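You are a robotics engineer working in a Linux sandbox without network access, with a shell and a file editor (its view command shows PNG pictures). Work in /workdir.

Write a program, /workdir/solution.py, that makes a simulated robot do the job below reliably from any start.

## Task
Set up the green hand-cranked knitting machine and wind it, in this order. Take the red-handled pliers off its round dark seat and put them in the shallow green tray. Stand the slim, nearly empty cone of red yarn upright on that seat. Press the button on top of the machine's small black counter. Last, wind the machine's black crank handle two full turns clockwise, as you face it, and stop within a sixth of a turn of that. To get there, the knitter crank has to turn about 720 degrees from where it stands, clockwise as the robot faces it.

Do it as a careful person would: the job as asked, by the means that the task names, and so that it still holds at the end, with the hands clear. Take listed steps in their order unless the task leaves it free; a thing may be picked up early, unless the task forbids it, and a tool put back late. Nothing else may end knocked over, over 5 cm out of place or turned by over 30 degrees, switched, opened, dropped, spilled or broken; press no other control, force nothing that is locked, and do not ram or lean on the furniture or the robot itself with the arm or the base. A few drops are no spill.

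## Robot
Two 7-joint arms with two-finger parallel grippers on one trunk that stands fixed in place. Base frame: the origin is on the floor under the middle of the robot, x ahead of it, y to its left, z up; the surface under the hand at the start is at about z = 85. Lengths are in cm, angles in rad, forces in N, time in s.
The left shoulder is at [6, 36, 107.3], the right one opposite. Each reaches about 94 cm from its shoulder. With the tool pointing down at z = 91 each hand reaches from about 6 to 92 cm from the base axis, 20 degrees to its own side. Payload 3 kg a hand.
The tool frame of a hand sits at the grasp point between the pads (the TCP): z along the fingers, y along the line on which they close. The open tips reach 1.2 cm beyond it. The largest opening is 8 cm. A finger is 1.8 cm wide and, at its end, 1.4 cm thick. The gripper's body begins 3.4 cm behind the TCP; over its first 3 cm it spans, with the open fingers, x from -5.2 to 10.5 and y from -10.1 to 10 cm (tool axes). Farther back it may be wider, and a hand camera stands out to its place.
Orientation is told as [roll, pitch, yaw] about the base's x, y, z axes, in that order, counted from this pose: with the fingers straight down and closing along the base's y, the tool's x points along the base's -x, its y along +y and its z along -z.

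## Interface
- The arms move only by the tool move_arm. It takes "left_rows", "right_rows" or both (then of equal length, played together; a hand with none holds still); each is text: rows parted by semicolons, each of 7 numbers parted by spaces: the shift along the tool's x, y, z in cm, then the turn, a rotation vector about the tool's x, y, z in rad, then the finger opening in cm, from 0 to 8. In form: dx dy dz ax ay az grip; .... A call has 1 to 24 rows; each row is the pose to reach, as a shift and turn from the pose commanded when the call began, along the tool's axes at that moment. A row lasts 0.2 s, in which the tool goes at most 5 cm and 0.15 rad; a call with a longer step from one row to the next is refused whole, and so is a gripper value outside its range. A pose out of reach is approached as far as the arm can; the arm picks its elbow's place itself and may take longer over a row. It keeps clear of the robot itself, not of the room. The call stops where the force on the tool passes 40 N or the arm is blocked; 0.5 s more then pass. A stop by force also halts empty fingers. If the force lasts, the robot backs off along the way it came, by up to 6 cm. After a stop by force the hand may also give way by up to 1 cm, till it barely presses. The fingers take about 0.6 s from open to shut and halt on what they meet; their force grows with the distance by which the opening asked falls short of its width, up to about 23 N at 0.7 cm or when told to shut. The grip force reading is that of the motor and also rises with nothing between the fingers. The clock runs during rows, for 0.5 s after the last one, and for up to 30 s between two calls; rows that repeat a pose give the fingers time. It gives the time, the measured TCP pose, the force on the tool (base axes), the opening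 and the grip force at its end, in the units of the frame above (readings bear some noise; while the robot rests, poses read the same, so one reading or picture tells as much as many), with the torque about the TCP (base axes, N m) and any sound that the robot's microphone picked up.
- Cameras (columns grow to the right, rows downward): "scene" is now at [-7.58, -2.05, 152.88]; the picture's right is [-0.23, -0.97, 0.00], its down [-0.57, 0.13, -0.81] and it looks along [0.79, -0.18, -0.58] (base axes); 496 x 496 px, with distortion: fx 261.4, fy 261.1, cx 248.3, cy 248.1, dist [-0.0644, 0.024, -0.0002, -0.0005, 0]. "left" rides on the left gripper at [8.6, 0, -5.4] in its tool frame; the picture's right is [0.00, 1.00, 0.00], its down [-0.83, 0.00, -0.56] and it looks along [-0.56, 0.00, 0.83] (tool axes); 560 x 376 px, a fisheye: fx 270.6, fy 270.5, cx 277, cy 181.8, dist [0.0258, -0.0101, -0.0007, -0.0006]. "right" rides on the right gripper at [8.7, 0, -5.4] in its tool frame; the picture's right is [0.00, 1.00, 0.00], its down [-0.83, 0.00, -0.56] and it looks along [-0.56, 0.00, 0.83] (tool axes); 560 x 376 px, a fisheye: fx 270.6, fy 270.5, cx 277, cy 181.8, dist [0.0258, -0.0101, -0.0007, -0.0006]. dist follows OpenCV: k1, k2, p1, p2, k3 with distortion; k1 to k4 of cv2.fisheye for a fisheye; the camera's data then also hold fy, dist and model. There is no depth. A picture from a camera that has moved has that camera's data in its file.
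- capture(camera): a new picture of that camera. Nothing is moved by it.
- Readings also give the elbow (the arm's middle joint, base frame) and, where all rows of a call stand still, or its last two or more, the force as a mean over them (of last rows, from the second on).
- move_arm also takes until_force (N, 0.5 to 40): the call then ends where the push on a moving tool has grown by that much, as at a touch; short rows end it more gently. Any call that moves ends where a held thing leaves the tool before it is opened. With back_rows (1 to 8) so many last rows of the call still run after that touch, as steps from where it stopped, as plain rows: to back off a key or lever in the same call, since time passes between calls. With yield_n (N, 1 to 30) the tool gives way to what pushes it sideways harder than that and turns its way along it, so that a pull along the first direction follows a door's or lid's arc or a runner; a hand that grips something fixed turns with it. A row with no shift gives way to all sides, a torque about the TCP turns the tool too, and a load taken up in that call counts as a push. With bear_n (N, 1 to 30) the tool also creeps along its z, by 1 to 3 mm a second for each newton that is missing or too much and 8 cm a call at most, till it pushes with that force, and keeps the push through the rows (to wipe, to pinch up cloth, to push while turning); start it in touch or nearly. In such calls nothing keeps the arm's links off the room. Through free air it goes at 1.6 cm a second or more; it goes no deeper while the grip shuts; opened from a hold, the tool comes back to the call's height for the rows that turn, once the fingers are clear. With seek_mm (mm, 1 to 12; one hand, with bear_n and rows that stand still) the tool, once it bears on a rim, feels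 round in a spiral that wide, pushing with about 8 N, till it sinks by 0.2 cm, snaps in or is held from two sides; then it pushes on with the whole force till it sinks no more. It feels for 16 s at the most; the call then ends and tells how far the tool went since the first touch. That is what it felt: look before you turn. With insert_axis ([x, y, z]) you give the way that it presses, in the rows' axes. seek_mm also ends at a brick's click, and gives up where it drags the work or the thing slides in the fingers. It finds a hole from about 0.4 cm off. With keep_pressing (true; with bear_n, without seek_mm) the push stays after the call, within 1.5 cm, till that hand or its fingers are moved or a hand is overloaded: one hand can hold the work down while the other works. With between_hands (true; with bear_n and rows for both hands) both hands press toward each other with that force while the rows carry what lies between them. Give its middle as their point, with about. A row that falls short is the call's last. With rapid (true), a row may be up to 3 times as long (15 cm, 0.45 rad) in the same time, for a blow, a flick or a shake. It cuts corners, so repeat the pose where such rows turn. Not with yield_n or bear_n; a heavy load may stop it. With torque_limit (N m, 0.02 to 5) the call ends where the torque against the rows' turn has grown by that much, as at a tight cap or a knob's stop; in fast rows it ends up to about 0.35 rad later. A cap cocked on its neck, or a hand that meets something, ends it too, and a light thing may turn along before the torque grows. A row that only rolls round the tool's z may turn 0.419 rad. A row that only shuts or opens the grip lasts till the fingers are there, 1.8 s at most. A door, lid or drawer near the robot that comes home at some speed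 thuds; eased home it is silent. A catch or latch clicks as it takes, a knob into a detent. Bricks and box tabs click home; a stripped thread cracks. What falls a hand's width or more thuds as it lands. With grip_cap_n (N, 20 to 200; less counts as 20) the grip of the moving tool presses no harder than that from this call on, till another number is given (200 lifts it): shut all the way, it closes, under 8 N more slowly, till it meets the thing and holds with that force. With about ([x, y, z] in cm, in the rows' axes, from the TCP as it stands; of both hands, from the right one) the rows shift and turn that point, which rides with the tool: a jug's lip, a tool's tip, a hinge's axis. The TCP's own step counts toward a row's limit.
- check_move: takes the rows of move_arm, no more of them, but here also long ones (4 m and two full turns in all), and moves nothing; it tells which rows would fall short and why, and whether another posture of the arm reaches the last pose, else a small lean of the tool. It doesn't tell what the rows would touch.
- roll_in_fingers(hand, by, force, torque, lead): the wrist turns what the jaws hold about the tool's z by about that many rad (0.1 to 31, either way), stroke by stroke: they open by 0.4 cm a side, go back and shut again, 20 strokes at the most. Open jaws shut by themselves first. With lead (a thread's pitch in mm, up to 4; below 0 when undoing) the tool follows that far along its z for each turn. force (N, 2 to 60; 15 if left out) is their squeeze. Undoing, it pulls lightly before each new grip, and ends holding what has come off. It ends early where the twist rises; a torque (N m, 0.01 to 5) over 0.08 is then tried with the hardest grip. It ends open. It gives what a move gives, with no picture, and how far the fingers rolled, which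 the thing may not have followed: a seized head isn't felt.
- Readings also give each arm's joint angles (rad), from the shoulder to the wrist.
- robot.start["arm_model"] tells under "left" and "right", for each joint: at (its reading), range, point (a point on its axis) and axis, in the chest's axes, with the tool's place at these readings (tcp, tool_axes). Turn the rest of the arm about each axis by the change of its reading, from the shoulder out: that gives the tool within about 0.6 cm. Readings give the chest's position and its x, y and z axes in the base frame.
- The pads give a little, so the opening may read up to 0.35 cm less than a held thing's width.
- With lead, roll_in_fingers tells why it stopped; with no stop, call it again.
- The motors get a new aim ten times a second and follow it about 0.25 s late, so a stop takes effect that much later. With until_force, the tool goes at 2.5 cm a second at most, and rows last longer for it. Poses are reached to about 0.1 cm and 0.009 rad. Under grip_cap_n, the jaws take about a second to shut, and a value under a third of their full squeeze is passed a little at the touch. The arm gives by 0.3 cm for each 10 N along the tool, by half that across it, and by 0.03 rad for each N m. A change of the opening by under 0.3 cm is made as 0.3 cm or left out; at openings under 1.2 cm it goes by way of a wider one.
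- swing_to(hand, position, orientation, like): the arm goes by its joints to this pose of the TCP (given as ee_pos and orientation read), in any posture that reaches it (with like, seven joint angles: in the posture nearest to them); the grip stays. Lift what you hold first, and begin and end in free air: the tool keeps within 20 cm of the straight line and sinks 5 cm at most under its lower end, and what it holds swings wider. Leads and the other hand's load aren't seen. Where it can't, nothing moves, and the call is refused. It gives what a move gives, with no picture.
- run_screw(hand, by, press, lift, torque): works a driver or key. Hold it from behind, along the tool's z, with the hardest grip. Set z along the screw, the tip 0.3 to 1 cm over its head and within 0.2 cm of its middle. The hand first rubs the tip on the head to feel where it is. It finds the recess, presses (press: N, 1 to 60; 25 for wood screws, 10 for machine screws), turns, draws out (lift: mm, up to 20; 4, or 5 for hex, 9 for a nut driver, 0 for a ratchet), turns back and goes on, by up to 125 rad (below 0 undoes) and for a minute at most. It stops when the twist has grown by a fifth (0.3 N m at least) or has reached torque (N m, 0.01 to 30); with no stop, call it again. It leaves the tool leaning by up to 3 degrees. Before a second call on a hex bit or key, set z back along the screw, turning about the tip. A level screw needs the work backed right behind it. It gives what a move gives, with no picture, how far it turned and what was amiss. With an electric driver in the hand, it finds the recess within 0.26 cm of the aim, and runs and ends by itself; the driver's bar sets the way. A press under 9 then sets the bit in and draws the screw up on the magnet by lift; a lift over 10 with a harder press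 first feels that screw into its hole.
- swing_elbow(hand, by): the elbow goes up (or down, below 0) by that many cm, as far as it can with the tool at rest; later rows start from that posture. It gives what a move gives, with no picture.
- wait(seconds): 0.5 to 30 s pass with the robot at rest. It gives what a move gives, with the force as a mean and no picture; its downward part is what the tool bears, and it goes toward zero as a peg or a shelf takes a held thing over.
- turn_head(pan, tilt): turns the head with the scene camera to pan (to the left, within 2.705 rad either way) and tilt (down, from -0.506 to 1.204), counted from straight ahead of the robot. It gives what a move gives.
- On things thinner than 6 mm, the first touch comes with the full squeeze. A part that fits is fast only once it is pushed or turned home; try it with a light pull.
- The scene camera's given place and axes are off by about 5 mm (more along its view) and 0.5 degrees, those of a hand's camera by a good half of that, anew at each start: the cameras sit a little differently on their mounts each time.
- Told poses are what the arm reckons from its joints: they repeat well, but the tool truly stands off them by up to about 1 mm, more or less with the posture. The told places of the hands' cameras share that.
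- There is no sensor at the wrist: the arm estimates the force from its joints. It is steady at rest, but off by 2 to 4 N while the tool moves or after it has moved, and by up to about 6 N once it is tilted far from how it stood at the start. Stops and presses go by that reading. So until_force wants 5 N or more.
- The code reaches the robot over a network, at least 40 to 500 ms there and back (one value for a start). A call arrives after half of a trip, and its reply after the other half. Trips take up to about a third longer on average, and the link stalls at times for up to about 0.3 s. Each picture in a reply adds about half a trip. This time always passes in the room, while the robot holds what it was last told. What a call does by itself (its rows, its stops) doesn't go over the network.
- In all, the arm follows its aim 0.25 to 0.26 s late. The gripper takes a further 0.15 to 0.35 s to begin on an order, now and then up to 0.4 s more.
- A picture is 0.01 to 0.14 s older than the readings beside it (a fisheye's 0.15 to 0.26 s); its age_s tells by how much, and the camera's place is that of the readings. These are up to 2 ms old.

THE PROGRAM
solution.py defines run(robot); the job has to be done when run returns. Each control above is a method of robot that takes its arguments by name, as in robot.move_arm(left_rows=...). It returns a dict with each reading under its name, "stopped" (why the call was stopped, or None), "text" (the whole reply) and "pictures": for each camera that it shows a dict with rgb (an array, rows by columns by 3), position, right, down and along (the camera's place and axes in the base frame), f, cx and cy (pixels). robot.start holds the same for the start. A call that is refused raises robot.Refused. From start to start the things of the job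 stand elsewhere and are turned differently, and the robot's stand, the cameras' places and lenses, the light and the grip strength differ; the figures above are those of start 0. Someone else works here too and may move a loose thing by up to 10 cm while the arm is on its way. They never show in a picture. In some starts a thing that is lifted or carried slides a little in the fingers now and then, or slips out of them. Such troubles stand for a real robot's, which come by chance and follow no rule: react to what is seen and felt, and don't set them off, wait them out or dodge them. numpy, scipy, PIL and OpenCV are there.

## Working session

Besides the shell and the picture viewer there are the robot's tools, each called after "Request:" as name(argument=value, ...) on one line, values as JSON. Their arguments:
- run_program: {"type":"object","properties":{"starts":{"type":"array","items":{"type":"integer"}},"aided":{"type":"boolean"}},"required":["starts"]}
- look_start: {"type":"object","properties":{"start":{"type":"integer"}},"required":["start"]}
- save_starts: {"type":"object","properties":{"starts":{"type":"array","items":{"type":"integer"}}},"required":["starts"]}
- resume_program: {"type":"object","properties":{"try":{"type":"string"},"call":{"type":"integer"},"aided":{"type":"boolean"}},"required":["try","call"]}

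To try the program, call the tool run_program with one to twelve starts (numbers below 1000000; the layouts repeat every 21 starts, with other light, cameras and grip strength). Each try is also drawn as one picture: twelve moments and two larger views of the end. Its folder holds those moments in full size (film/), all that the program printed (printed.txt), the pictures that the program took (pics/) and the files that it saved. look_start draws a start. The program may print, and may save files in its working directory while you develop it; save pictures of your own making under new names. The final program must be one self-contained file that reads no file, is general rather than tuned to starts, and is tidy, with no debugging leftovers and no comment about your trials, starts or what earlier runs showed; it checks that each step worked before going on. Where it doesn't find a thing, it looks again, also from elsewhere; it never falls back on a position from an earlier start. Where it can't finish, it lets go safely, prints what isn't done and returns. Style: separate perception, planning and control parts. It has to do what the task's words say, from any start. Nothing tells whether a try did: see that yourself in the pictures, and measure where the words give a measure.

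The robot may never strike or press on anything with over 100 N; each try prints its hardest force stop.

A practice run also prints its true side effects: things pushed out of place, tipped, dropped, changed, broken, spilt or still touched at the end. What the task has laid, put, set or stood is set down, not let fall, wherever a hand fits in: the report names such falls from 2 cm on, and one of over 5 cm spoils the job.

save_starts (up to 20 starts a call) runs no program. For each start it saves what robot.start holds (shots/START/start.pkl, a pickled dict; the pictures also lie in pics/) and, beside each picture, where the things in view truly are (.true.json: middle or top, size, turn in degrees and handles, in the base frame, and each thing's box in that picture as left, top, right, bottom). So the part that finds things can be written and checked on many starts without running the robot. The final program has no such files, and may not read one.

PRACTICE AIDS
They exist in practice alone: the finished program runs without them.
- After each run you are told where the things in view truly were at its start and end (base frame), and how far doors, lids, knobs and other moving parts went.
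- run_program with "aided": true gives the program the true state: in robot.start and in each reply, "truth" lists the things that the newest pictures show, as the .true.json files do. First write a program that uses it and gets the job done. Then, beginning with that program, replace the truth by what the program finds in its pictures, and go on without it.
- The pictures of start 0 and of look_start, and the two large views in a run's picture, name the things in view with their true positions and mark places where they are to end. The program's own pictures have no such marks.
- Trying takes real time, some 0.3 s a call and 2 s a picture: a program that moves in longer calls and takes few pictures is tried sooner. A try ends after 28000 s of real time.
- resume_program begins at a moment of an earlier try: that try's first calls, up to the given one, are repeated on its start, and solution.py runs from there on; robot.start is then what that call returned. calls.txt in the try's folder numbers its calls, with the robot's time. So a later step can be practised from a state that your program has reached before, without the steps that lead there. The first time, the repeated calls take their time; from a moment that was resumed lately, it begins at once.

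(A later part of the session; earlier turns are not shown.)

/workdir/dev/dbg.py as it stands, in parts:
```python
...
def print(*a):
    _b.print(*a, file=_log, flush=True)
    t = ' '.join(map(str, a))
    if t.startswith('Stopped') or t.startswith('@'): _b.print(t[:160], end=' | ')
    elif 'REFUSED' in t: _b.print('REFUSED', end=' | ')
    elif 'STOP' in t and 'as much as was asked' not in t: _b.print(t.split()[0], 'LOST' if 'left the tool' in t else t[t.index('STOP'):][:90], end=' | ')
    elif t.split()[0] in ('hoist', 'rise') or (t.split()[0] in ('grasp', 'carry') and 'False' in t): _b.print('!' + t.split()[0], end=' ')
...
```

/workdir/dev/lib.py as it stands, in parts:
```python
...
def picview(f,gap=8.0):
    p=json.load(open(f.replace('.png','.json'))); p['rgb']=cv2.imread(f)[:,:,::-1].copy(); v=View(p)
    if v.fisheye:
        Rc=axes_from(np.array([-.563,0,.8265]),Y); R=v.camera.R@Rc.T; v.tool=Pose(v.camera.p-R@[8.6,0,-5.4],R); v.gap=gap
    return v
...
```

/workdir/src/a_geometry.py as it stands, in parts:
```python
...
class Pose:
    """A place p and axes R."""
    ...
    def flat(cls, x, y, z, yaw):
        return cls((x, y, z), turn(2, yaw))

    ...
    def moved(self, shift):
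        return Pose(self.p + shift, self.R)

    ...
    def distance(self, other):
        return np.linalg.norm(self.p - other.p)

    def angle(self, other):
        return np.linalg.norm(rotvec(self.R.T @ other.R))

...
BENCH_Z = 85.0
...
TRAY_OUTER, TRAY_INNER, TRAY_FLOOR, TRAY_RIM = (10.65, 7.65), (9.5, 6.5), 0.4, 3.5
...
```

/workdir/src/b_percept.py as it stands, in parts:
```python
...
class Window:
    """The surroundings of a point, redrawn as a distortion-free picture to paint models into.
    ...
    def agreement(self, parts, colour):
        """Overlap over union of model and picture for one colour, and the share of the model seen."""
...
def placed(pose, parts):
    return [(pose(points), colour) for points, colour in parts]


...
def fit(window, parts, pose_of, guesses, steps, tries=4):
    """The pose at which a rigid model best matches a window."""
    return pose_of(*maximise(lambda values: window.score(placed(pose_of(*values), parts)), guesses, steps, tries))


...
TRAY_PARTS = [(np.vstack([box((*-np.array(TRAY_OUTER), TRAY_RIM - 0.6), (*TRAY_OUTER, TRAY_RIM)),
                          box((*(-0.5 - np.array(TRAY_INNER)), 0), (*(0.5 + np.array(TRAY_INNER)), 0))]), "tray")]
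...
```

```bash
cd /workdir && cat dev/dbg.py dev/y.py dev/rim.py dev/pics.py dev/show.py dev/part.sh dev/calls.sh; ls runs/056_start3
```

```text
# ---- development only ----
import time as _time
np.set_printoptions(precision=2, suppress=True, linewidth=200)
import builtins as _b
_log = open('log.txt', 'w'); _TRUE = {}
def print(*a):
    _b.print(*a, file=_log, flush=True)
    t = ' '.join(map(str, a))
    if t.startswith('Stopped') or t.startswith('@'): _b.print(t[:160], end=' | ')
    elif 'REFUSED' in t: _b.print('REFUSED', end=' | ')
    elif 'STOP' in t and 'as much as was asked' not in t: _b.print(t.split()[0], 'LOST' if 'left the tool' in t else t[t.index('STOP'):][:90], end=' | ')
    elif t.split()[0] in ('hoist', 'rise') or (t.split()[0] in ('grasp', 'carry') and 'False' in t): _b.print('!' + t.split()[0], end=' ')
class _Spy:
    def __init__(s, r): s.r, s.start, s.Refused, s.n, s.hand, s.last = r, r.start, r.Refused, 0, 'left', _TRUE
    def __getattr__(s, name):
        f = getattr(s.r, name)
        def call(**kw):
            try: t = f(**kw)
            except s.Refused as e:
                print('   REFUSED', name, str(e)[:200], kw.get('position'), kw.get('like')); raise
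            s.n += 1
            h = kw.get('hand') or ('left' if 'left_rows' in kw else 'right' if 'right_rows' in kw else s.hand); s.hand = h
            if name == 'capture':
                print(f'   #{s.n} capture', kw['camera'])
                for x in t.get('truth', []):
                    if x['name'] in ('pliers', 'nearly empty cone', 'passed sample tray') and 'centre' in x and s.last.get(x['name']) != (v := (x['centre'], x.get('yaw'), x.get('tilt'))):
                        s.last[x['name']] = v; print('      true', x['name'], *v)
            else:
                rows = kw.get(h + '_rows', '')
                print(f"   #{s.n} {name} {h[0]} n={rows.count(';') + 1} t={t['time']} p={t[h + '_ee_pos']} o={t[h + '_orientation']} F={t[h + '_wrist_force']} gap={t[h + '_finger_gap']}/{t[h + '_finger_force']}"
                      + (f" q={np.array(t[h + '_joint angles'])} d={np.abs(np.array(t[h + '_joint angles']) - kw['like']).max():.2f}" if name == 'swing_to' else '')
                      + (f" STOP {t['stopped']}" if t['stopped'] else '')
                      + ''.join(f' {k}={v}' for k, v in t.items() if 'sound' in k or 'heard' in k))
            return t
        return call
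_run = run
def run(robot): _run(_Spy(robot))
def _wrap(cls, name, show=lambda s, r: r):
    f = getattr(cls, name)
    def g(*a, **k):
        t = _time.process_time(); r = f(*a, **k)
        print(f'{name}', *[x if isinstance(x, (str, int, float)) else getattr(x, 'name', '') for x in a[1:]], '->', show(a[0], r), f'({_time.process_time() - t:.1f}s)')
        return r
    setattr(cls, name, g)
def _ps(p): return None if p is None else f'{p.p} rpy {np.degrees(Rotation.from_matrix(p.R).as_euler("xyz")).round()}'
def _cs(c): return f'mid {c(8.7 * Z)} tilt {np.degrees(np.arccos(min(c.R[2, 2], 1))):.0f} to {np.degrees(bearing(c.R[:, 2])):.0f}'
def _gs(x): return f'grip {x.hold.p} op {x.opening:.1f} w {x.width:.1f}' if isinstance(x, Grip) else (x.droop, x.swivel) if isinstance(x, Fork) else type(x).__name__
_spot = Lookout.spot
def _sp(s, name, *a):
    b = getattr(s.scene, name); r = _spot(s, name, *a); p = getattr(s.scene, name)
    print('spot', name, r, None if p is b else _cs(p) if name == 'cone' else _ps(p), f'spread {s.scene.spread:.2f}' if name == 'pliers' else ''); return r
Lookout.spot = _sp
_wrap(Lookout, 'refine_machine', lambda s, r: (r, _ps(s.scene.machine)))
_wrap(Lookout, 'crank', lambda s, r: (r, round(float(np.degrees(s.scene.crank)))))
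_wrap(Lookout, 'search')
_wrap(Mover, 'best_plan', lambda s, r: r and (r[0], r[1], [_gs(x) for x in r[2:]]))
for _n in ('grasp', 'hoist', 'let_go', 'press_button', 'wind', 'check', 'land_pliers'): _wrap(Job, _n)
_wrap(Job, 'convey_cone', lambda s, r: r[0])
_wrap(Job, 'carry', lambda s, r: r[0])
_wrap(Mover, 'rise')
_fb = find_button
def find_button(v, m):
    r = _fb(v, m); print('button', r, m(BUTTON)); return r
_fh = find_held_cone
def find_held_cone(v, g):
    r = _fh(v, g); print('held cone', r and _cs(r), 'assumed', _cs(g)); return r
_wrap(Lookout, 'tray_unmoved')
_sag = Pliers.sag
def _sg(grip, before, now):
    r = _sag(grip, before, now); print(f'@sag {r:.1f} (allowed {grip.sag:.1f}) true', _TRUE.get('pliers')); return r
Pliers.sag = staticmethod(_sg)
_wrap(Lookout, 'hold_on_pliers', lambda s, r: _ps(r))
def run(robot):
    job = Job(_Spy(robot)); scene, body = job.scene, job.body
    h = job.handle
    def handle(cargo, hand, posture, grip, way=None):
        t = scene.pliers * grip.reach
        print('@go', hand[0], 'rake' if grip.rakes else 'shift' if way else 'carry', f'x{grip.hold.p[0]:.1f} sk{np.degrees(grip.hold.angle(grip.reach)):.0f} t{np.degrees(np.arccos(-t.R[2,2])):.0f} r{np.degrees(np.arcsin(t.R[2,1])):.0f} sp{scene.spread:.2f}', _TRUE['pliers'])
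        return h(cargo, hand, posture, grip, way)
    job.handle = handle
    job.prepare(); job.bring(PLIERS)
    print('@end', _TRUE['pliers'])


# ---- development only: recovery drill for pliers dropped near the tray's rim ----
def run(robot):
    job = Job(_Spy(robot)); body, scene = job.body, job.scene
    rng = np.random.default_rng(int(abs(robot.start['pictures']['scene']['f']) * 1000) + int(robot.start['pictures']['scene']['rgb'].sum()))
    count = []; h = job.handle
    def handle(cargo, hand, posture, grip, way=None):
        count.append(('S' if way else 'C') + f'{grip.hold.p[0]:.0f}' + ('h' if grip.width < 2 and not way else '') + (f'~{grip.sag:.0f}' if grip.sag else '')); print('go', count[-1], _TRUE['pliers'], _ps(scene.pliers), _TRUE['passed sample tray'] if 'passed sample tray' in _TRUE else '')
        return h(cargo, hand, posture, grip, way)
    job.handle = handle
    job.prepare(); job.bring(PLIERS)
    for k in range(4):
        plan = job.mover.best_plan(lambda p: p.transfer(PLIERS), 0)
        if plan is None: print('@no re-pick'); break
        hand, posture, grip = plan
        job.mover.go(hand, posture)
        if not job.grasp(hand, PLIERS, grip): job.let_go(hand, PLIERS, grip); job.review(PLIERS, hand, False); continue
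        top = body.tool(hand).moved(4.9 * Z); body.reach(hand, top)
        room = job.mover.planner(hand).room('pliers')
        for _ in range(300):
            way = turn(2, rng.uniform(-0.7, 0.7)) @ unit((scene.machine.p - top.p) * (1, 1, 0))
            end = Pose(top.p + rng.uniform(4, 17) * way, turn(2, rng.uniform(-0.9, 0.9)) @ top.R)
            path = line(top, end) + [end.moved(2 * way)] + [end.moved(-2 * way * i) for i in (1, 2)]
            over = np.abs(scene.tray.local(along([end], grip.load)[0][:, :3])[:, :2]) < TRAY_INNER
            if 0.1 < over.all(1).mean() < 0.75 and room.clearance(along(path, np.vstack([grip.load, HAND_SPHERES]))).min() > 0.7 and job.mover.planner(hand).can_follow(path, 'pliers'): break
        else: print('@no drop site'); end = top
        t_before = _TRUE['passed sample tray']
        body.reach(hand, end.moved(2 * way)); o = body.tool(hand)
        body._play(hand, [(*o.local(o.p - way * d + up * Z), 0, 0, 0, g) for d, up, g in ((1.5, 0, 6.5), (3, 0, 6.5), (4.5, 1, 6.5), (5, 4, 6.5), (5, 6, 0), (5, 6, 0), (5, 6, 0))])
        body.held_width(hand); scene.pliers = job.resting_under(hand, grip); job.let_go(hand, PLIERS, grip)
        count[:] = []; n = body.robot.n
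        def moved(a, b): return f'{np.linalg.norm(np.subtract(a[0], b[0])):.1f}/{abs(a[1] - b[1]):.0f}'
        try:
            job.review(PLIERS, hand, False); tr, t_drop = _TRUE['pliers'], _TRUE['passed sample tray']
            print(f'@n{n} at {scene.tray.local(tr[0]).round(0)} t{tr[2]} tray {moved(t_before, t_drop)}')
            job.plan_for = lambda c, a: Job.plan_for(job, c, a + 1)
            job.bring(PLIERS)
            print(f'@ok {" ".join(count)} t{_TRUE["pliers"][2]} tray {moved(t_drop, _TRUE["passed sample tray"])}')
        except Unfinished as e:
            print(f'@FAIL {" ".join(count)} {e}'); break
    job.clear_hands()
import re,glob,os
def captures(run):
    return [int(l.split()[0]) for l in open(f'/workdir/runs/{run}/calls.txt') if l.split()[-1]=='capture']
def files(run):
    return [f for f in sorted(glob.glob(f'/workdir/runs/{run}/pics/*.png')) if not os.path.basename(f).startswith('000_')]
def pic(run,call):
    """picture file of a capture call (numbered as in calls.txt)"""
    fs=files(run); caps=captures(run)[-len(fs):]
    return fs[caps.index(call)]
import sys; sys.path.insert(0,'/workdir/dev')
from pics import pic
import cv2, numpy as np
run=sys.argv[1]; ims=[cv2.resize(cv2.imread(pic(run,int(c))),(700,470)) for c in sys.argv[2:]]
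if len(ims)%2 and len(ims)>1: ims.append(ims[0]*0)
cv2.imwrite('/tmp/show.png', ims[0] if len(ims)==1 else np.vstack([np.hstack(ims[i:i+2]) for i in range(0,len(ims),2)]))
awk -v a="#$2" -v b="#$3" '$1==a{p=1} p{print} $1==b{exit}' runs/$1/log.txt | grep -v "^let_go\|^search" | sed 's/ t=[0-9.]*//; s/ q=.*d=/ d=/; s/stopped in row/row/; s/the force on the tool changed.*/touch/; s/; the commanded.*//; s/array([^)]*)//; s/move_arm/m/; s/^ *//' | cut -c1-170
sed -n "$2,$3p" runs/$1/calls.txt | sed 's/ s move_arm/m/; s/ s capture/C/; s/ s swing_to/s/; s/ s wait/W/; s/ s turn_head/H/' | tr '\n' ';'; echo
calls.txt
film
film.png
log.txt
pics
printed.txt
solution.py
```

```bash
cd /workdir && bash dev/part.sh 056_start3 8 112 | cut -c1-150 | head -230
```

```text
#8 swing_to l n=1 p=[55.36, 9.11, 110.36] o=[-0.002, 0.023, -0.492] F=[1.1, 1.5, 0.1] gap=7.99/0.0 d=0.02
#9 capture left
spot cone True mid [63.9   3.56 93.7 ] tilt 0 to 0 
#10 swing_to l n=1 p=[69.49, 48.93, 104.7] o=[-0.002, 0.271, 0.201] F=[-0.1, 2.1, -0.4] gap=7.99/0.0 d=0.02
#11 capture left
true passed sample tray [73.0, 48.8, 86.7] -179.0 0
spot tray True [73.   48.89 85.  ] rpy [0. 0. 1.] 
#12 swing_to l n=1 p=[83.53, 39.54, 101.66] o=[0.328, 0.058, -1.489] F=[-0.4, 1.2, 0.5] gap=7.99/0.1 d=0.01
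#13 swing_to l n=1 p=[88.81, 23.56, 104.33] o=[0.002, 0.918, 2.997] F=[1.2, 1.6, 0.8] gap=7.99/0.0 d=0.09
#14 capture left
refine_machine  -> (True, '[95.78 25.12 85.  ] rpy [ 0.  0. -0.]') (0.1s)
spot pliers True [95.81 25.16 87.9 ] rpy [ 0.  0. 90.] spread 0.00
best_plan  0 -> None (2.4s)
best_plan  0 -> ('left', , ['grip [-2.    0.2   1.42] op 0.0 w 0.0', 'list']) (5.3s)
@go l rake x-2.0 sk0 t40 r0 sp0.00 ([96.8, 25.1, 87.9], 90.0, 1)
#15 swing_to l n=1 p=[91.78, 23.27, 99.91] o=[-0.002, 0.698, 3.135] F=[2.5, 0.9, 0.2] gap=7.99/0.1 d=0.03
#16 m l n=1 p=[91.66, 23.13, 99.95] o=[-0.002, 0.7, -3.14] F=[2.9, 0.9, 0.3] gap=7.99/0.1
#17 capture left
spot pliers True [95.81 25.16 87.9 ] rpy [ 0.  0. 90.] spread 0.00
#18 m l n=4 p=[94.33, 23.16, 92.79] o=[-0.002, 0.696, 3.135] F=[-0.6, 1.9, 0.6] gap=7.99/0.0
#19 capture left
spot pliers True [95.81 25.19 87.9 ] rpy [ 0.  0. 90.] spread 0.00
#20 m l n=2 p=[94.33, 23.13, 92.81] o=[0.005, 0.696, 3.14] F=[0.4, 1.5, 1.4] gap=0.0/22.1
#21 m l n=11 p=[95.62, 23.2, 89.34] o=[0.005, 0.696, 3.14] F=[0.6, 0.9, 0.3] gap=0.0/21.6
grasp left pliers  -> True (0.1s)
#22 m l n=13 p=[84.7, 29.21, 89.4] o=[-0.002, 0.698, 3.138] F=[4.1, 0.4, 2.6] gap=0.0/21.7
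#23 m l n=6 p=[80.82, 29.18, 99.98] o=[-0.002, 0.696, 3.14] F=[0.8, 1.4, -0.7] gap=0.0/22.1
#24 m l n=2 p=[80.87, 29.16, 99.94] o=[-0.002, 0.696, 3.14] F=[0.4, 1.0, -0.7] gap=7.99/0.1
#25 capture left
true pliers [88.8, 30.0, 87.8] 95.0 7
spot pliers True [86.84 29.93 87.3 ] rpy [ 0.  0. 82.] spread 0.49
#26 swing_to l n=1 p=[74.65, 35.46, 100.99] o=[-0.075, 0.686, -2.803] F=[0.9, 0.9, 0.2] gap=7.99/0.2 d=0.01
#27 swing_to l n=1 p=[68.47, 44.32, 104.31] o=[0.0, 0.918, -2.353] F=[1.2, 0.4, -0.5] gap=7.99/0.1 d=0.04
#28 capture left
spot tray True [72.81 48.75 85.  ] rpy [0. 0. 1.] 
best_plan  1 -> ('left', , ['grip [-0.41  3.06  0.6 ] op 4.7 w 1.5']) (1.3s)
best_plan  1 -> ('left', , ['grip [4.98 0.   0.71] op 8.0 w 2.4', 'list']) (4.9s)
@go l shift x5.0 sk27 t15 r0 sp0.49 ([88.8, 30.0, 87.8], 95.0, 7)
#29 swing_to l n=1 p=[81.91, 45.19, 104.69] o=[0.284, 0.536, -1.506] F=[0.4, 0.2, -0.1] gap=7.99/0.2 d=0.01
#30 swing_to l n=1 p=[86.95, 36.3, 99.86] o=[0.0, -0.262, -1.23] F=[-0.3, 1.9, 0.7] gap=7.99/0.1 d=0.02
#31 m l n=1 p=[86.85, 36.42, 99.81] o=[0.0, -0.263, -1.23] F=[-0.5, 1.9, 0.1] gap=7.99/0.1
#32 capture left
spot pliers True [87.09 29.73 87.3 ] rpy [ 0.  0. 82.] spread 0.49
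#33 m l n=4 p=[87.45, 35.08, 91.94] o=[0.0, -0.262, -1.23] F=[0.6, 1.2, 0.9] gap=7.99/0.0
#34 capture left
spot pliers True [87.18 29.56 87.3 ] rpy [ 0.  0. 83.] spread 0.51
#35 m l n=11 p=[87.73, 34.65, 88.4] o=[0.0, -0.262, -1.222] F=[0.6, 2.7, -0.5] gap=7.99/0.1 STOP row 11 (left hand): touch
#36 m l n=18 p=[87.69, 34.7, 88.41] o=[-0.005, -0.259, -1.236] F=[-3.0, 3.8, -0.4] gap=3.1/27.0
#37 m l n=2 p=[87.69, 34.7, 88.41] o=[-0.005, -0.258, -1.238] F=[-3.1, 3.7, -0.3] gap=3.1/26.7
grasp left pliers  -> True (0.2s)
#38 m l n=12 p=[81.32, 30.97, 88.41] o=[-0.007, -0.26, -0.567] F=[-9.4, -1.1, 0.1] gap=3.2/27.6
#39 m l n=2 p=[81.56, 31.35, 88.39] o=[0.005, -0.263, -0.526] F=[0.2, 1.9, -0.3] gap=6.2/0.0
#40 m l n=6 p=[80.27, 32.06, 100.19] o=[0.002, -0.258, -0.525] F=[0.4, 1.8, -1.0] gap=6.2/0.0
#41 m l n=2 p=[80.27, 32.05, 100.21] o=[0.002, -0.258, -0.525] F=[0.3, 1.5, -0.7] gap=7.99/0.1
#42 capture left
true pliers [85.3, 27.7, 87.6] 130.0 9
spot pliers True [85.05 27.07 87.3 ] rpy [  0.   0. 131.] spread 0.02
best_plan  2 -> ('left', , ['grip [0.27 0.05 1.  ] op 8.0 w 4.9']) (1.0s)
@go l carry x0.3 sk0 t7 r4 sp0.02 ([85.3, 27.7, 87.6], 130.0, 9)
#43 swing_to l n=1 p=[84.12, 27.43, 100.29] o=[0.07, -0.101, -0.868] F=[0.6, 2.5, 0.2] gap=7.99/0.1 d=0.01
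#44 m l n=1 p=[84.12, 27.44, 100.32] o=[0.072, -0.103, -0.868] F=[0.7, 2.5, 0.1] gap=7.99/0.0
#45 capture left
spot pliers True [84.85 27.12 87.3 ] rpy [  0.   0. 131.] spread 0.01
#46 m l n=5 p=[84.38, 27.44, 92.26] o=[0.066, -0.11, -0.866] F=[0.1, 2.2, -0.8] gap=7.99/0.0
#47 capture left
spot pliers True [84.88 27.02 87.3 ] rpy [  0.   0. 131.] spread 0.01
#48 m l n=11 p=[84.6, 27.23, 88.18] o=[0.072, -0.101, -0.866] F=[0.2, 1.2, -0.8] gap=7.99/0.0
#49 m l n=11 p=[84.62, 27.22, 88.22] o=[0.072, -0.103, -0.866] F=[0.4, 1.2, -0.7] gap=4.92/13.9
#50 m l n=2 p=[84.62, 27.22, 88.22] o=[0.072, -0.103, -0.866] F=[0.2, 1.2, -0.6] gap=4.88/27.2
grasp left pliers  -> True (0.2s)
#51 capture left
hold_on_pliers left  -> [ 0.74 -0.02  0.47] rpy [-174.    7.    2.] (0.1s)
#52 m l n=3 p=[84.63, 27.23, 92.0] o=[0.07, -0.101, -0.866] F=[-0.1, 1.8, -2.7] gap=4.88/27.6
#53 m l n=2 p=[82.67, 30.58, 92.03] o=[0.075, -0.103, -0.799] F=[0.7, 1.7, 0.5] gap=2.08/0.1 STOP row 2 (left hand): the held thing left the tool
#54 wait l n=1 p=[82.67, 30.58, 92.01] o=[0.073, -0.101, -0.799] F=[0.6, 1.8, 0.4] gap=0.0/22.6
carry left pliers  -> False (0.3s)
#55 m l n=6 p=[82.66, 30.56, 92.63] o=[0.075, -0.103, -0.799] F=[0.4, 1.6, -0.3] gap=0.0/21.8 STOP row 1 (left hand): the held thing left the tool
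#56 m l n=2 p=[82.67, 30.68, 92.6] o=[0.074, -0.101, -0.799] F=[1.0, 1.5, -0.7] gap=7.99/0.1
#57 capture left
true pliers [83.5, 31.5, 87.3] 145.0 4
spot pliers False [83.48 30.56 87.3 ] rpy [  0.   0. 145.] spread 0.04
#58 swing_to l n=1 p=[67.56, 47.8, 104.77] o=[-0.005, 0.267, 0.188] F=[-0.9, 1.1, 0.5] gap=7.99/0.0 d=0.00
#59 capture left
spot tray True [72.95 48.98 85.  ] rpy [0. 0. 1.] 
#60 swing_to l n=1 p=[76.47, 40.83, 102.29] o=[0.321, 0.003, -1.509] F=[0.5, 0.8, 0.8] gap=7.99/0.0 d=0.05
#61 swing_to l n=1 p=[76.98, 30.97, 106.68] o=[-0.005, 0.92, 3.063] F=[-0.2, 0.9, 0.4] gap=7.99/0.0 d=0.12
#62 capture left
spot pliers True [82.99 30.77 87.18] rpy [  1.   6. 145.] spread 0.00
best_plan  3 -> ('left', , ['grip [0.2 0.  0.9] op 8.0 w 4.9']) (3.7s)
@go l carry x0.2 sk1 t6 r0 sp0.00 ([83.5, 31.5, 87.3], 145.0, 4)
#63 swing_to l n=1 p=[82.72, 31.81, 102.27] o=[0.485, 0.133, -1.862] F=[-0.4, 2.2, 0.2] gap=7.99/0.0 d=0.03
#64 swing_to l n=1 p=[82.28, 31.26, 99.96] o=[-0.002, -0.096, -0.616] F=[-0.1, 0.7, 1.4] gap=7.99/0.0 d=0.02
#65 m l n=1 p=[82.22, 31.3, 100.04] o=[0.003, -0.103, -0.618] F=[0.0, 0.6, 0.9] gap=7.99/0.1
#66 capture left
spot pliers True [83.28 30.76 87.18] rpy [  1.   6. 145.] spread 0.01
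#67 m l n=5 p=[82.93, 31.03, 92.0] o=[0.003, -0.103, -0.618] F=[0.6, 1.2, -0.3] gap=7.99/0.0
#68 capture left
spot pliers True [83.18 30.74 87.18] rpy [  1.   6. 145.] spread 0.01
#69 m l n=12 p=[82.89, 30.92, 88.05] o=[-0.002, -0.096, -0.609] F=[0.8, 0.5, -0.2] gap=7.99/0.0
#70 m l n=11 p=[82.89, 30.93, 88.02] o=[-0.002, -0.096, -0.609] F=[0.7, 0.5, -0.2] gap=4.88/13.3
#71 m l n=2 p=[82.89, 30.93, 88.02] o=[-0.002, -0.096, -0.609] F=[1.0, 0.6, -0.2] gap=4.85/26.6
grasp left pliers  -> True (0.2s)
#72 m l n=6 p=[82.91, 30.94, 96.65] o=[0.0, -0.099, -0.609] F=[0.2, 2.2, -0.1] gap=2.71/0.0 STOP row 6 (left hand): the held thing left the tool
#73 wait l n=1 p=[82.92, 30.94, 96.63] o=[0.0, -0.099, -0.609] F=[0.2, 2.2, -0.1] gap=0.0/21.8
carry left pliers  -> False (0.2s)
#74 m l n=6 p=[82.42, 31.26, 108.6] o=[0.0, -0.099, -0.609] F=[0.3, 1.4, 0.0] gap=0.0/22.1
#75 m l n=2 p=[82.42, 31.27, 108.6] o=[0.0, -0.099, -0.609] F=[0.1, 1.1, 0.0] gap=7.99/0.1
#76 capture left
true pliers [85.2, 35.5, 87.0] 167.0 153
spot pliers False [85.87 36.33 85.8 ] rpy [  0.   0. 168.] spread 0.00
#77 swing_to l n=1 p=[67.69, 48.07, 104.77] o=[-0.005, 0.271, 0.192] F=[-0.4, 0.7, -0.3] gap=7.99/0.2 d=0.01
#78 capture left
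spot tray True [72.86 48.94 85.  ] rpy [0. 0. 2.] 
#79 swing_to l n=1 p=[77.42, 43.57, 101.51] o=[0.321, 0.002, -1.47] F=[0.2, 0.8, -1.0] gap=7.99/0.0 d=0.02
#80 swing_to l n=1 p=[79.37, 36.3, 105.11] o=[0.007, 0.923, -3.135] F=[-0.2, 1.6, -0.5] gap=7.99/0.0 d=0.16
#81 capture left
spot pliers False [85.45 36.19 85.8 ] rpy [  0.   0. 168.] spread 0.00
#82 swing_to l n=1 p=[80.77, 38.13, 102.39] o=[0.448, 0.037, -1.524] F=[0.0, 1.3, -1.5] gap=7.99/0.2 d=0.01
#83 swing_to l n=1 p=[76.27, 36.28, 103.66] o=[0.0, 0.017, 0.007] F=[0.7, 1.3, -0.4] gap=7.99/0.1 d=0.01
#84 capture left
spot pliers True [85.33 36.27 87.02] rpy [ 24.   1. 169.] spread 0.03
best_plan  4 -> ('left', , ['grip [-2.82  2.1   0.6 ] op 4.6 w 1.4']) (3.5s)
@go l carry x-2.8 sk24 t13 r-0 sp0.03 ([85.2, 35.5, 87.0], 167.0, 153)
#85 swing_to l n=1 p=[86.4, 34.06, 100.46] o=[0.004, -0.225, -0.199] F=[0.0, 1.4, 0.9] gap=7.99/0.1 d=0.03
#86 m l n=1 p=[86.34, 34.17, 100.32] o=[-0.004, -0.237, -0.195] F=[0.3, 1.3, 0.4] gap=7.99/0.1
#87 capture left
spot pliers True [85.52 36.33 87.02] rpy [ 24.   1. 170.] spread 0.05
#88 m l n=4 p=[87.44, 34.03, 92.51] o=[-0.004, -0.234, -0.178] F=[-1.0, 2.5, -1.1] gap=7.99/0.1
#89 capture left
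spot pliers True [85.54 36.23 87.02] rpy [ 24.   1. 170.] spread 0.05
#90 m l n=2 p=[87.42, 34.04, 92.48] o=[-0.004, -0.234, -0.178] F=[-0.8, 2.3, -1.2] gap=4.59/0.1
#91 m l n=11 p=[87.95, 33.9, 88.59] o=[0.003, -0.225, -0.171] F=[0.0, 1.0, -1.4] gap=4.59/0.1
#92 m l n=11 p=[88.0, 33.98, 88.58] o=[0.007, -0.224, -0.176] F=[1.4, 3.3, -1.2] gap=1.49/15.6
#93 m l n=2 p=[88.0, 33.97, 88.57] o=[0.009, -0.222, -0.183] F=[0.7, 3.8, -1.6] gap=1.45/27.7
grasp left pliers  -> True (0.2s)
#94 m l n=11 p=[87.96, 33.94, 103.53] o=[0.005, -0.225, -0.177] F=[-0.4, 1.1, -3.7] gap=1.39/28.2
hold_on_pliers left  -> None (0.0s)
#95 m l n=10 p=[73.92, 46.73, 103.6] o=[-0.006, -0.211, -0.44] F=[1.3, 1.1, -2.0] gap=1.39/28.2
#96 capture left
true pliers [71.4, 48.9, 102.1] 157.0 152
tray_unmoved  -> False (0.0s)
land_pliers left   -> False (0.0s)
#97 m l n=1 p=[73.93, 46.7, 103.57] o=[-0.006, -0.209, -0.44] F=[1.2, 1.1, -2.0] gap=1.39/28.5
rise left 0 -> None (0.0s)
#98 capture left
true pliers [71.5, 48.9, 102.0] 157.0 152
spot tray False None 
#99 m l n=3 p=[73.96, 46.63, 110.0] o=[0.0, -0.208, -0.44] F=[1.1, 0.8, -2.3] gap=1.39/27.8
rise left 6.430000000000007 -> None (0.0s)
#100 capture left
true pliers [71.5, 48.8, 108.5] 157.0 152
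spot tray False None 
#101 turn_head l n=1 p=[73.96, 46.63, 109.98] o=[0.0, -0.208, -0.44] F=[1.0, 0.8, -2.0] gap=1.39/27.6
#102 capture scene
spot tray True [74.69 50.25 85.  ] rpy [0. 0. 2.] 
#103 m l n=5 p=[73.97, 46.65, 103.67] o=[0.0, -0.209, -0.44] F=[0.5, 0.5, -1.7] gap=1.39/27.5
hold_on_pliers left  -> None (0.0s)
#104 m l n=12 p=[75.8, 47.98, 103.57] o=[0.0, -0.208, -0.44] F=[0.7, 0.4, -1.8] gap=1.39/27.7
#105 capture left
true pliers [73.4, 50.2, 102.0] 158.0 152
tray_unmoved  -> False (0.0s)
land_pliers left   -> False (0.0s)
#106 m l n=1 p=[75.82, 47.97, 103.53] o=[0.0, -0.208, -0.44] F=[0.7, 0.4, -2.0] gap=1.39/28.0
rise left 0 -> None (0.0s)
#107 capture left
spot tray True [72.81 48.98 85.  ] rpy [0. 0. 2.] 
#108 m l n=1 p=[75.84, 47.96, 103.56] o=[0.0, -0.208, -0.44] F=[0.6, 0.4, -1.9] gap=1.39/27.5
hold_on_pliers left  -> None (0.0s)
#109 m l n=9 p=[74.03, 46.75, 103.67] o=[0.0, -0.211, -0.449] F=[0.1, 1.2, -2.1] gap=1.39/27.8
#110 capture left
true pliers [71.5, 49.0, 102.1] 157.0 152
tray_unmoved  -> False (0.0s)
land_pliers left   -> False (0.0s)
#111 m l n=1 p=[73.99, 46.77, 103.58] o=[-0.002, -0.211, -0.449] F=[-0.1, 1.4, -2.1] gap=1.39/28.1
rise left 0 -> None (0.0s)
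#112 capture left
```

```bash
cd /workdir && python dev/show.py 056_start3 96 98 100 102; cat dev/lib.py
```

```text
import glob,pickle,json,sys,time
import numpy as np
np.set_printoptions(precision=2,suppress=True,linewidth=200)
for _f in sorted(glob.glob('/workdir/src/*.py')): exec(compile(open(_f).read(),_f,'exec'))
def load(s):
    d=pickle.load(open(f'/workdir/shots/{s}/start.pkl','rb')); T={}
    for c in ['scene','left','right']:
        for t in json.load(open(f'/workdir/shots/{s}/pics/000_{c}.true.json'))['things']:
            T[t['name']+('_top' if 'top' in t else '')]=t
    return d,T
def tool_of(d,h): return Pose(d[h+'_ee_pos'],Rotation.from_euler('xyz',d[h+'_orientation']).as_matrix()@FINGERS_DOWN)
def views(d): return {c:View(p,None if c=='scene' else tool_of(d,c)) for c,p in d['pictures'].items()}
def true_poses(T):
    m=Pose([*T['knitter supply seat_top']['top'][:2],85]); t=T['passed sample tray_top']; tray=Pose.flat(*t['top'][:2],85,np.radians(t['yaw']))
    c=Pose([*T['nearly empty cone']['centre'][:2],85]); p=T['pliers']; pl=Pose.flat(*p['centre'],np.radians(p['yaw']))*Pose([0,.75,0])
    return m,tray,c,pl
def picview(f,gap=8.0):
    p=json.load(open(f.replace('.png','.json'))); p['rgb']=cv2.imread(f)[:,:,::-1].copy(); v=View(p)
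    if v.fisheye:
        Rc=axes_from(np.array([-.563,0,.8265]),Y); R=v.camera.R@Rc.T; v.tool=Pose(v.camera.p-R@[8.6,0,-5.4],R); v.gap=gap
    return v
def overlay(w,parts):
    im=w.rgb[:,:,::-1].copy(); im[~w.seen]//=2; L=w.paint(parts)[0]; e=(L!=np.roll(L,1,0))|(L!=np.roll(L,1,1)); im[e]=(0,255,255); return cv2.resize(im,(330,330))
def setup(s):
    d,T=load(s); m,tray,c,pl=true_poses(T); pl.p[2]=87.9
    sc=Scene(m,tray,c,pl,0.0,0.0); arms={h:Arm(h,d['arm_model'][h],d['chest position']) for h in HANDS}
    P={h:Planner(arms[h],PARKED.copy(),sc,arms[o].spheres(PARKED,HAND_SPHERES)) for h,o in (HANDS,HANDS[::-1])}
    return sc,P
def desc(t): return f'tilt {np.degrees(np.arccos(-t.R[2,2])):.0f} hd {np.degrees(bearing(t.R[:,2])):.0f} side {np.degrees(np.arcsin(t.R[2,1])):.0f}'

def tilted_cone(x, y, z, yaw, tilt): return Pose((x, y, z), turn(2, yaw) @ turn(1, tilt)) * Pose(-CONE_HEIGHT / 2 * Z)
```

View /tmp/show.png

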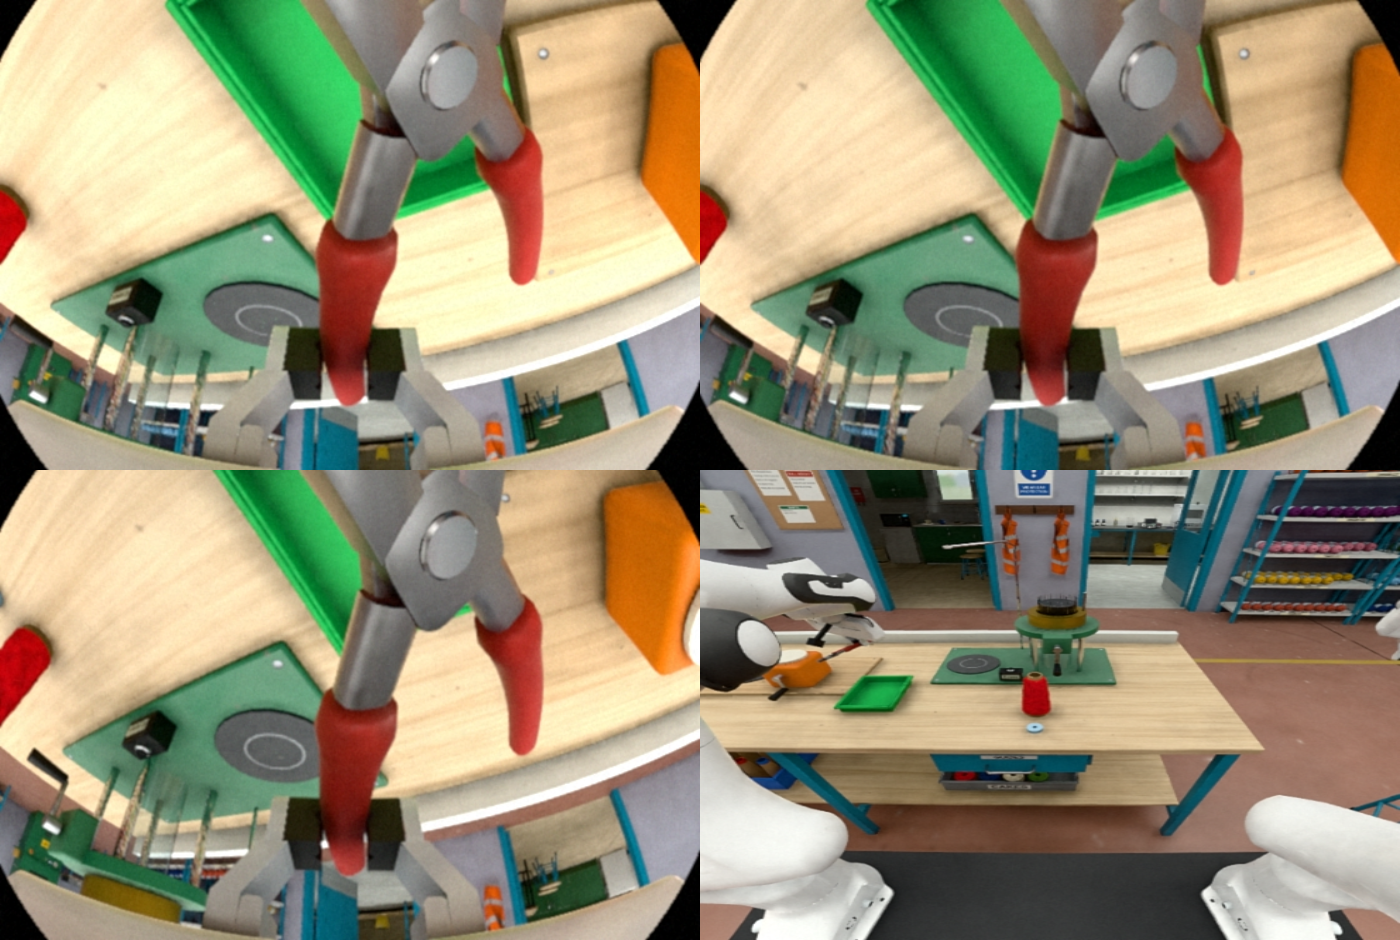

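```bash
cd /workdir && cat > dev/tr2.py <<'E'
exec(open('/workdir/dev/lib.py').read()); Y=np.eye(3)[1]
sys.path.insert(0,'/workdir/dev'); from pics import pic
noted=Pose.flat(72.86,48.94,85,np.radians(2))
for c in (96,98,100,105,107,110):
    v=picview(pic('056_start3',c),1.39)
    out=[]
    for off in [(0,0),(3,0),(-3,0),(0,3),(0,-3),(5,5),(-6,2)]:
        g=noted.moved((*off,0))
        w=Window(v,g.p+TRAY_RIM*Z,19,size=300,covering=("red","grey","black"))
        t=fit(w,TRAY_PARTS,lambda x,y,yaw:Pose.flat(x,y,BENCH_Z,yaw),[(*g.p[:2],g.yaw)],(1.5,1.5,0.1),16)
        a=w.agreement(placed(t,TRAY_PARTS),'tray')
        out.append(f'{a[0]:.2f}/{a[1]:.2f} d{t.distance(noted):.1f} a{t.angle(noted):.2f}')
    print(c,' | '.join(out))
E
python dev/tr2.py; sed -n 1,224p src/a_geometry.py
```

```text
96 0.82/0.34 d0.1 a0.01 | 0.83/0.34 d0.0 a0.01 | 0.81/0.37 d0.0 a0.02 | 0.83/0.37 d0.4 a0.01 | 0.79/0.33 d0.0 a0.00 | 0.85/0.39 d0.1 a0.01 | 0.81/0.40 d0.0 a0.01
98 0.83/0.35 d0.0 a0.01 | 0.82/0.32 d0.3 a0.01 | 0.82/0.36 d0.1 a0.01 | 0.84/0.37 d0.1 a0.00 | 0.80/0.32 d0.1 a0.00 | 0.86/0.38 d0.1 a0.00 | 0.82/0.39 d0.1 a0.01
100 0.81/0.26 d1.3 a0.01 | 0.82/0.24 d1.8 a0.01 | 0.81/0.26 d1.7 a0.01 | 0.82/0.27 d1.6 a0.01 | 0.81/0.23 d2.0 a0.01 | 0.83/0.29 d0.0 a0.01 | 0.80/0.27 d2.9 a0.02
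105 0.86/0.35 d0.0 a0.02 | 0.87/0.32 d0.1 a0.01 | 0.85/0.36 d0.0 a0.02 | 0.88/0.37 d0.1 a0.01 | 0.85/0.32 d0.1 a0.01 | 0.89/0.35 d0.3 a0.00 | 0.86/0.40 d0.1 a0.01
107 0.87/0.34 d0.1 a0.02 | 0.88/0.33 d0.1 a0.01 | 0.87/0.36 d0.1 a0.01 | 0.88/0.37 d0.0 a0.01 | 0.86/0.32 d0.0 a0.03 | 0.90/0.36 d0.1 a0.01 | 0.87/0.40 d0.1 a0.01
110 0.83/0.35 d0.0 a0.01 | 0.83/0.32 d0.4 a0.01 | 0.82/0.35 d0.1 a0.01 | 0.85/0.37 d0.0 a0.00 | 0.81/0.32 d0.1 a0.01 | 0.86/0.37 d0.1 a0.00 | 0.82/0.39 d0.1 a0.01
"""Set up the hand-cranked knitting machine and wind it.

Pliers from the seat into the tray, the yarn cone onto the seat, the counter's
button pressed, the crank wound two turns clockwise.

Parts: geometry and shapes, perception, planning, control, and the job itself.
Lengths are in cm, angles in rad, forces in N; places are in the base frame.
"""
import itertools
from copy import copy
from dataclasses import dataclass, replace
from functools import partial

import cv2
import numpy as np
from scipy.spatial.distance import cdist
from scipy.spatial.transform import Rotation

# =============================================================================
# Geometry and shapes
# =============================================================================

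X, _, Z = np.eye(3)
HANDS = ("left", "right")
OTHER = {"left": "right", "right": "left"}
FINGERS_DOWN = np.diag([-1.0, 1.0, -1.0])


def unit(v):
    v = np.asarray(v, float)
    return v / np.maximum(np.linalg.norm(v, axis=-1, keepdims=True), 1e-9)


def wrap(angle):
    return (angle + np.pi) % (2 * np.pi) - np.pi


def turn(axis, angle):
    """Rotation matrices about the x, y or z axis (0, 1, 2); angle may be an array."""
    angle = np.asarray(angle, float)
    i, j = (axis + 1) % 3, (axis + 2) % 3
    m = np.zeros(angle.shape + (3, 3))
    m[..., axis, axis] = 1
    m[..., i, i] = m[..., j, j] = np.cos(angle)
    m[..., j, i] = np.sin(angle)
    m[..., i, j] = -m[..., j, i]
    return m


def rotvec(matrix):
    return Rotation.from_matrix(matrix).as_rotvec()


def rotation(vector):
    return Rotation.from_rotvec(vector).as_matrix()


def axes_from(z, x):
    """The frame with this z axis whose x axis is nearest to x."""
    z = unit(z)
    x = unit(x - z * np.dot(z, x))
    return np.column_stack([x, np.cross(z, x), z])


def bearing(v):
    return np.arctan2(v[1], v[0])


class Pose:
    """A place p and axes R."""

    def __init__(self, p=(0, 0, 0), R=np.eye(3)):
        self.p, self.R = np.array(p, float), R

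    @classmethod
    def flat(cls, x, y, z, yaw):
        return cls((x, y, z), turn(2, yaw))

    def __call__(self, points):
        return np.asarray(points, float) @ self.R.T + self.p

    def __mul__(self, other):
        return Pose(self(other.p), self.R @ other.R)

    def local(self, points):
        return (np.asarray(points, float) - self.p) @ self.R

    def inverse(self):
        return Pose(-self.p @ self.R, self.R.T)

    def moved(self, shift):
        return Pose(self.p + shift, self.R)

    def backed(self, distance):
        return self.moved(-distance * self.R[:, 2])

    def distance(self, other):
        return np.linalg.norm(self.p - other.p)

    def angle(self, other):
        return np.linalg.norm(rotvec(self.R.T @ other.R))

    @property
    def yaw(self):
        return bearing(self.R[:, 0])


def box(low, high):
    return np.array(list(itertools.product(*zip(low, high))), float)


def rings(profile, centre=(0, 0), count=24):
    """Points of a body of revolution about z, from (height, radius) pairs."""
    a = np.linspace(0, 2 * np.pi, count, endpoint=False)
    return np.vstack([np.column_stack([centre[0] + r * np.cos(a), centre[1] + r * np.sin(a),
                                       np.full(count, z)]) for z, r in profile])


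def beads(start, end, count, radius):
    """Spheres (x, y, z, radius) along a line."""
    return np.column_stack([np.linspace(start, end, count), np.full(count, radius)])


BENCH_Z = 85.0

# The machine, from the point of the bench under the seat's middle: x to its back, y to its left.
PLATE = ((-14.7, -44.7, 0.0), (15.8, 10.7, 1.5))
SEAT_RADIUS, SEAT_TOP = 8.4, 2.1
COUNTER = ((-14.0, -16.85, 1.5), (-10.0, -10.15, 5.8))
BUTTON = np.array([-12.0, -13.5, 7.1])
HEAD_AXIS = (1.0, -27.0)
HEAD_DRUMS = ((0.0, 20.0, 12.0), (19.0, 24.0, 12.0), (24.0, 36.0, 9.5))  # low, high, radius
GEARBOX = ((-17.0, -31.5, 13.0), (-6.0, -22.5, 23.5))
MAST = ((14.0, -14.0, 0.0), (14.0, -14.0, 51.0), (0.0, 0.0, 51.0))
CRANK_AXIS = (-27.0, 18.5)  # y, z
CRANK_RADIUS = 7.0
HANDLE_END, HANDLE_ROOT, HANDLE_RADIUS = -23.0, -16.2, 1.05

# What is built in beside it, in the same axes: the yarn winder on its board, and the next workplace.
BOARD = ((-22.7, 33.0, 0.0), (7.0, 80.0, 1.8))
WINDER = ((-20.3, 43.7, 0.0), (-5.7, 57.3, 15.5))
WINDER_CRANK = ((-21.0, 50.5, 8.0), (-28.0, 50.5, 5.0))
NEIGHBOUR_Y = 60.0
FRONT_STRIP_X = -36.0  # before this lie the bench's edge and odds and ends

# The tray, from the middle of its underside, x along its long side.
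TRAY_OUTER, TRAY_INNER, TRAY_FLOOR, TRAY_RIM = (10.65, 7.65), (9.5, 6.5), 0.4, 3.5

# The cone, from the middle of its foot: (height, radius).
CONE_YARN = ((0.95, 3.15), (2.4, 3.85), (15.3, 2.58), (16.05, 2.2))
CONE_TUBE = ((16.3, 1.65), (17.4, 1.6))
CONE_FOOT = ((0.0, 3.05), (1.3, 3.35))
CONE_HEIGHT, CONE_BALANCE, CONE_BORE = 17.4, 7.8, 1.35
CONE_TAPER = 0.19  # by which it narrows for each cm upward

# The pliers, from their middle, x toward the jaws. They are two halves on a pin.
PLIERS_HANDLE = ((0.9, 1.48, 0.0, 0.88), (-1.2, 1.83, -0.05, 0.73),  # x, y, z, radius
                 (-4.5, 2.09, -0.14, 0.66), (-8.05, 2.03, -0.2, 0.64))
PLIERS_HEAD = ((2.2, 1.2), (7.0, 1.2), (8.65, 0.65))  # x, half width
PLIERS_PIN, PLIERS_WIDEST = 4.45, 0.55  # the pin's x, and the angle to which they open
PLIERS_RISE = 0.8  # of their middle over what they lie on


def pliers_half(side, spread):
    """The pose of the half whose handle lies to a side (1 or -1), with the handles spread by an angle."""
    return Pose(PLIERS_PIN * X, turn(2, -side * spread / 2)) * Pose(-PLIERS_PIN * X)


def handle_point(angle, x):
    """A point of the crank handle's axis; the angle runs clockwise from the bottom."""
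    return np.array([x, CRANK_AXIS[0] + CRANK_RADIUS * np.sin(angle),
                     CRANK_AXIS[1] - CRANK_RADIUS * np.cos(angle)])


def crank_angle(point):
    """The angle at which the crank's handle is nearest to a point in the machine's axes."""
    return np.arctan2(point[1] - CRANK_AXIS[0], CRANK_AXIS[1] - point[2])


def cone_radius(height):
    return np.interp(height, *zip(*(CONE_YARN + CONE_TUBE)))


def is_level(pliers):
    return pliers.R[2, 2] > 0.999


def upright(cone):
    return cone.R[2, 2] > np.cos(0.45)


def surface_under(points, machine, tray=None):
    """Height of the seat, plate, board, tray floor or bench at some places."""
    places = machine.local(points)[..., :2]
    on_seat = np.linalg.norm(places, axis=-1) < SEAT_RADIUS
    on_plate, on_board = (((places > low[:2]) & (places < high[:2])).all(-1) for low, high in (PLATE, BOARD))
    in_tray = tray is not None and (np.abs(tray.local(points)[..., :2]) < TRAY_INNER).all(-1)
    return machine.p[2] + np.select([on_seat, on_plate, on_board, in_tray],
                                    [SEAT_TOP, PLATE[1][2], BOARD[1][2], TRAY_FLOOR])


def standing_cone(x, y, machine):
    return Pose((x, y, surface_under((x, y, 0), machine)))


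def lying_cone(x, y, yaw, machine):
    """The cone at rest on its side, with its centre of mass over a place and its top toward a bearing."""
    heights = np.linspace(CONE_YARN[1][0], CONE_YARN[2][0], 27)[:, None]
    radii, round_it = cone_radius(heights), np.linspace(-1, 1, 9)
    skin = np.stack(np.broadcast_arrays(heights - CONE_BALANCE, radii * np.sin(round_it), 0.0), -1)
    needs = (surface_under(Pose.flat(x, y, 0, yaw)(skin), machine) + radii * np.cos(round_it)).max(1)
    slopes = np.linspace(-0.4, 0.4, 81)
    levels = (needs[:, None] - slopes * (heights - CONE_BALANCE)).max(0)
    tilt = np.pi / 2 - np.arctan(slopes[levels.argmin()])
    return Pose((x, y, levels.min()), turn(2, yaw) @ turn(1, tilt)) * Pose(-CONE_BALANCE * Z)


def propped_cone(x, y, yaw, tilt, machine):
    """The cone on the edge of its foot, tilted toward a bearing, with its centre of mass over a place."""
    cone = Pose((x, y, 0), turn(2, yaw) @ turn(1, tilt)) * Pose(-CONE_BALANCE * Z)
    if upright(cone):
        cone = cone * Pose(R=turn(2, -yaw))
    skin = cone(rings(CONE_FOOT + CONE_YARN))
    return cone.moved((surface_under(skin, machine) - skin[:, 2]).max() * Z)
```

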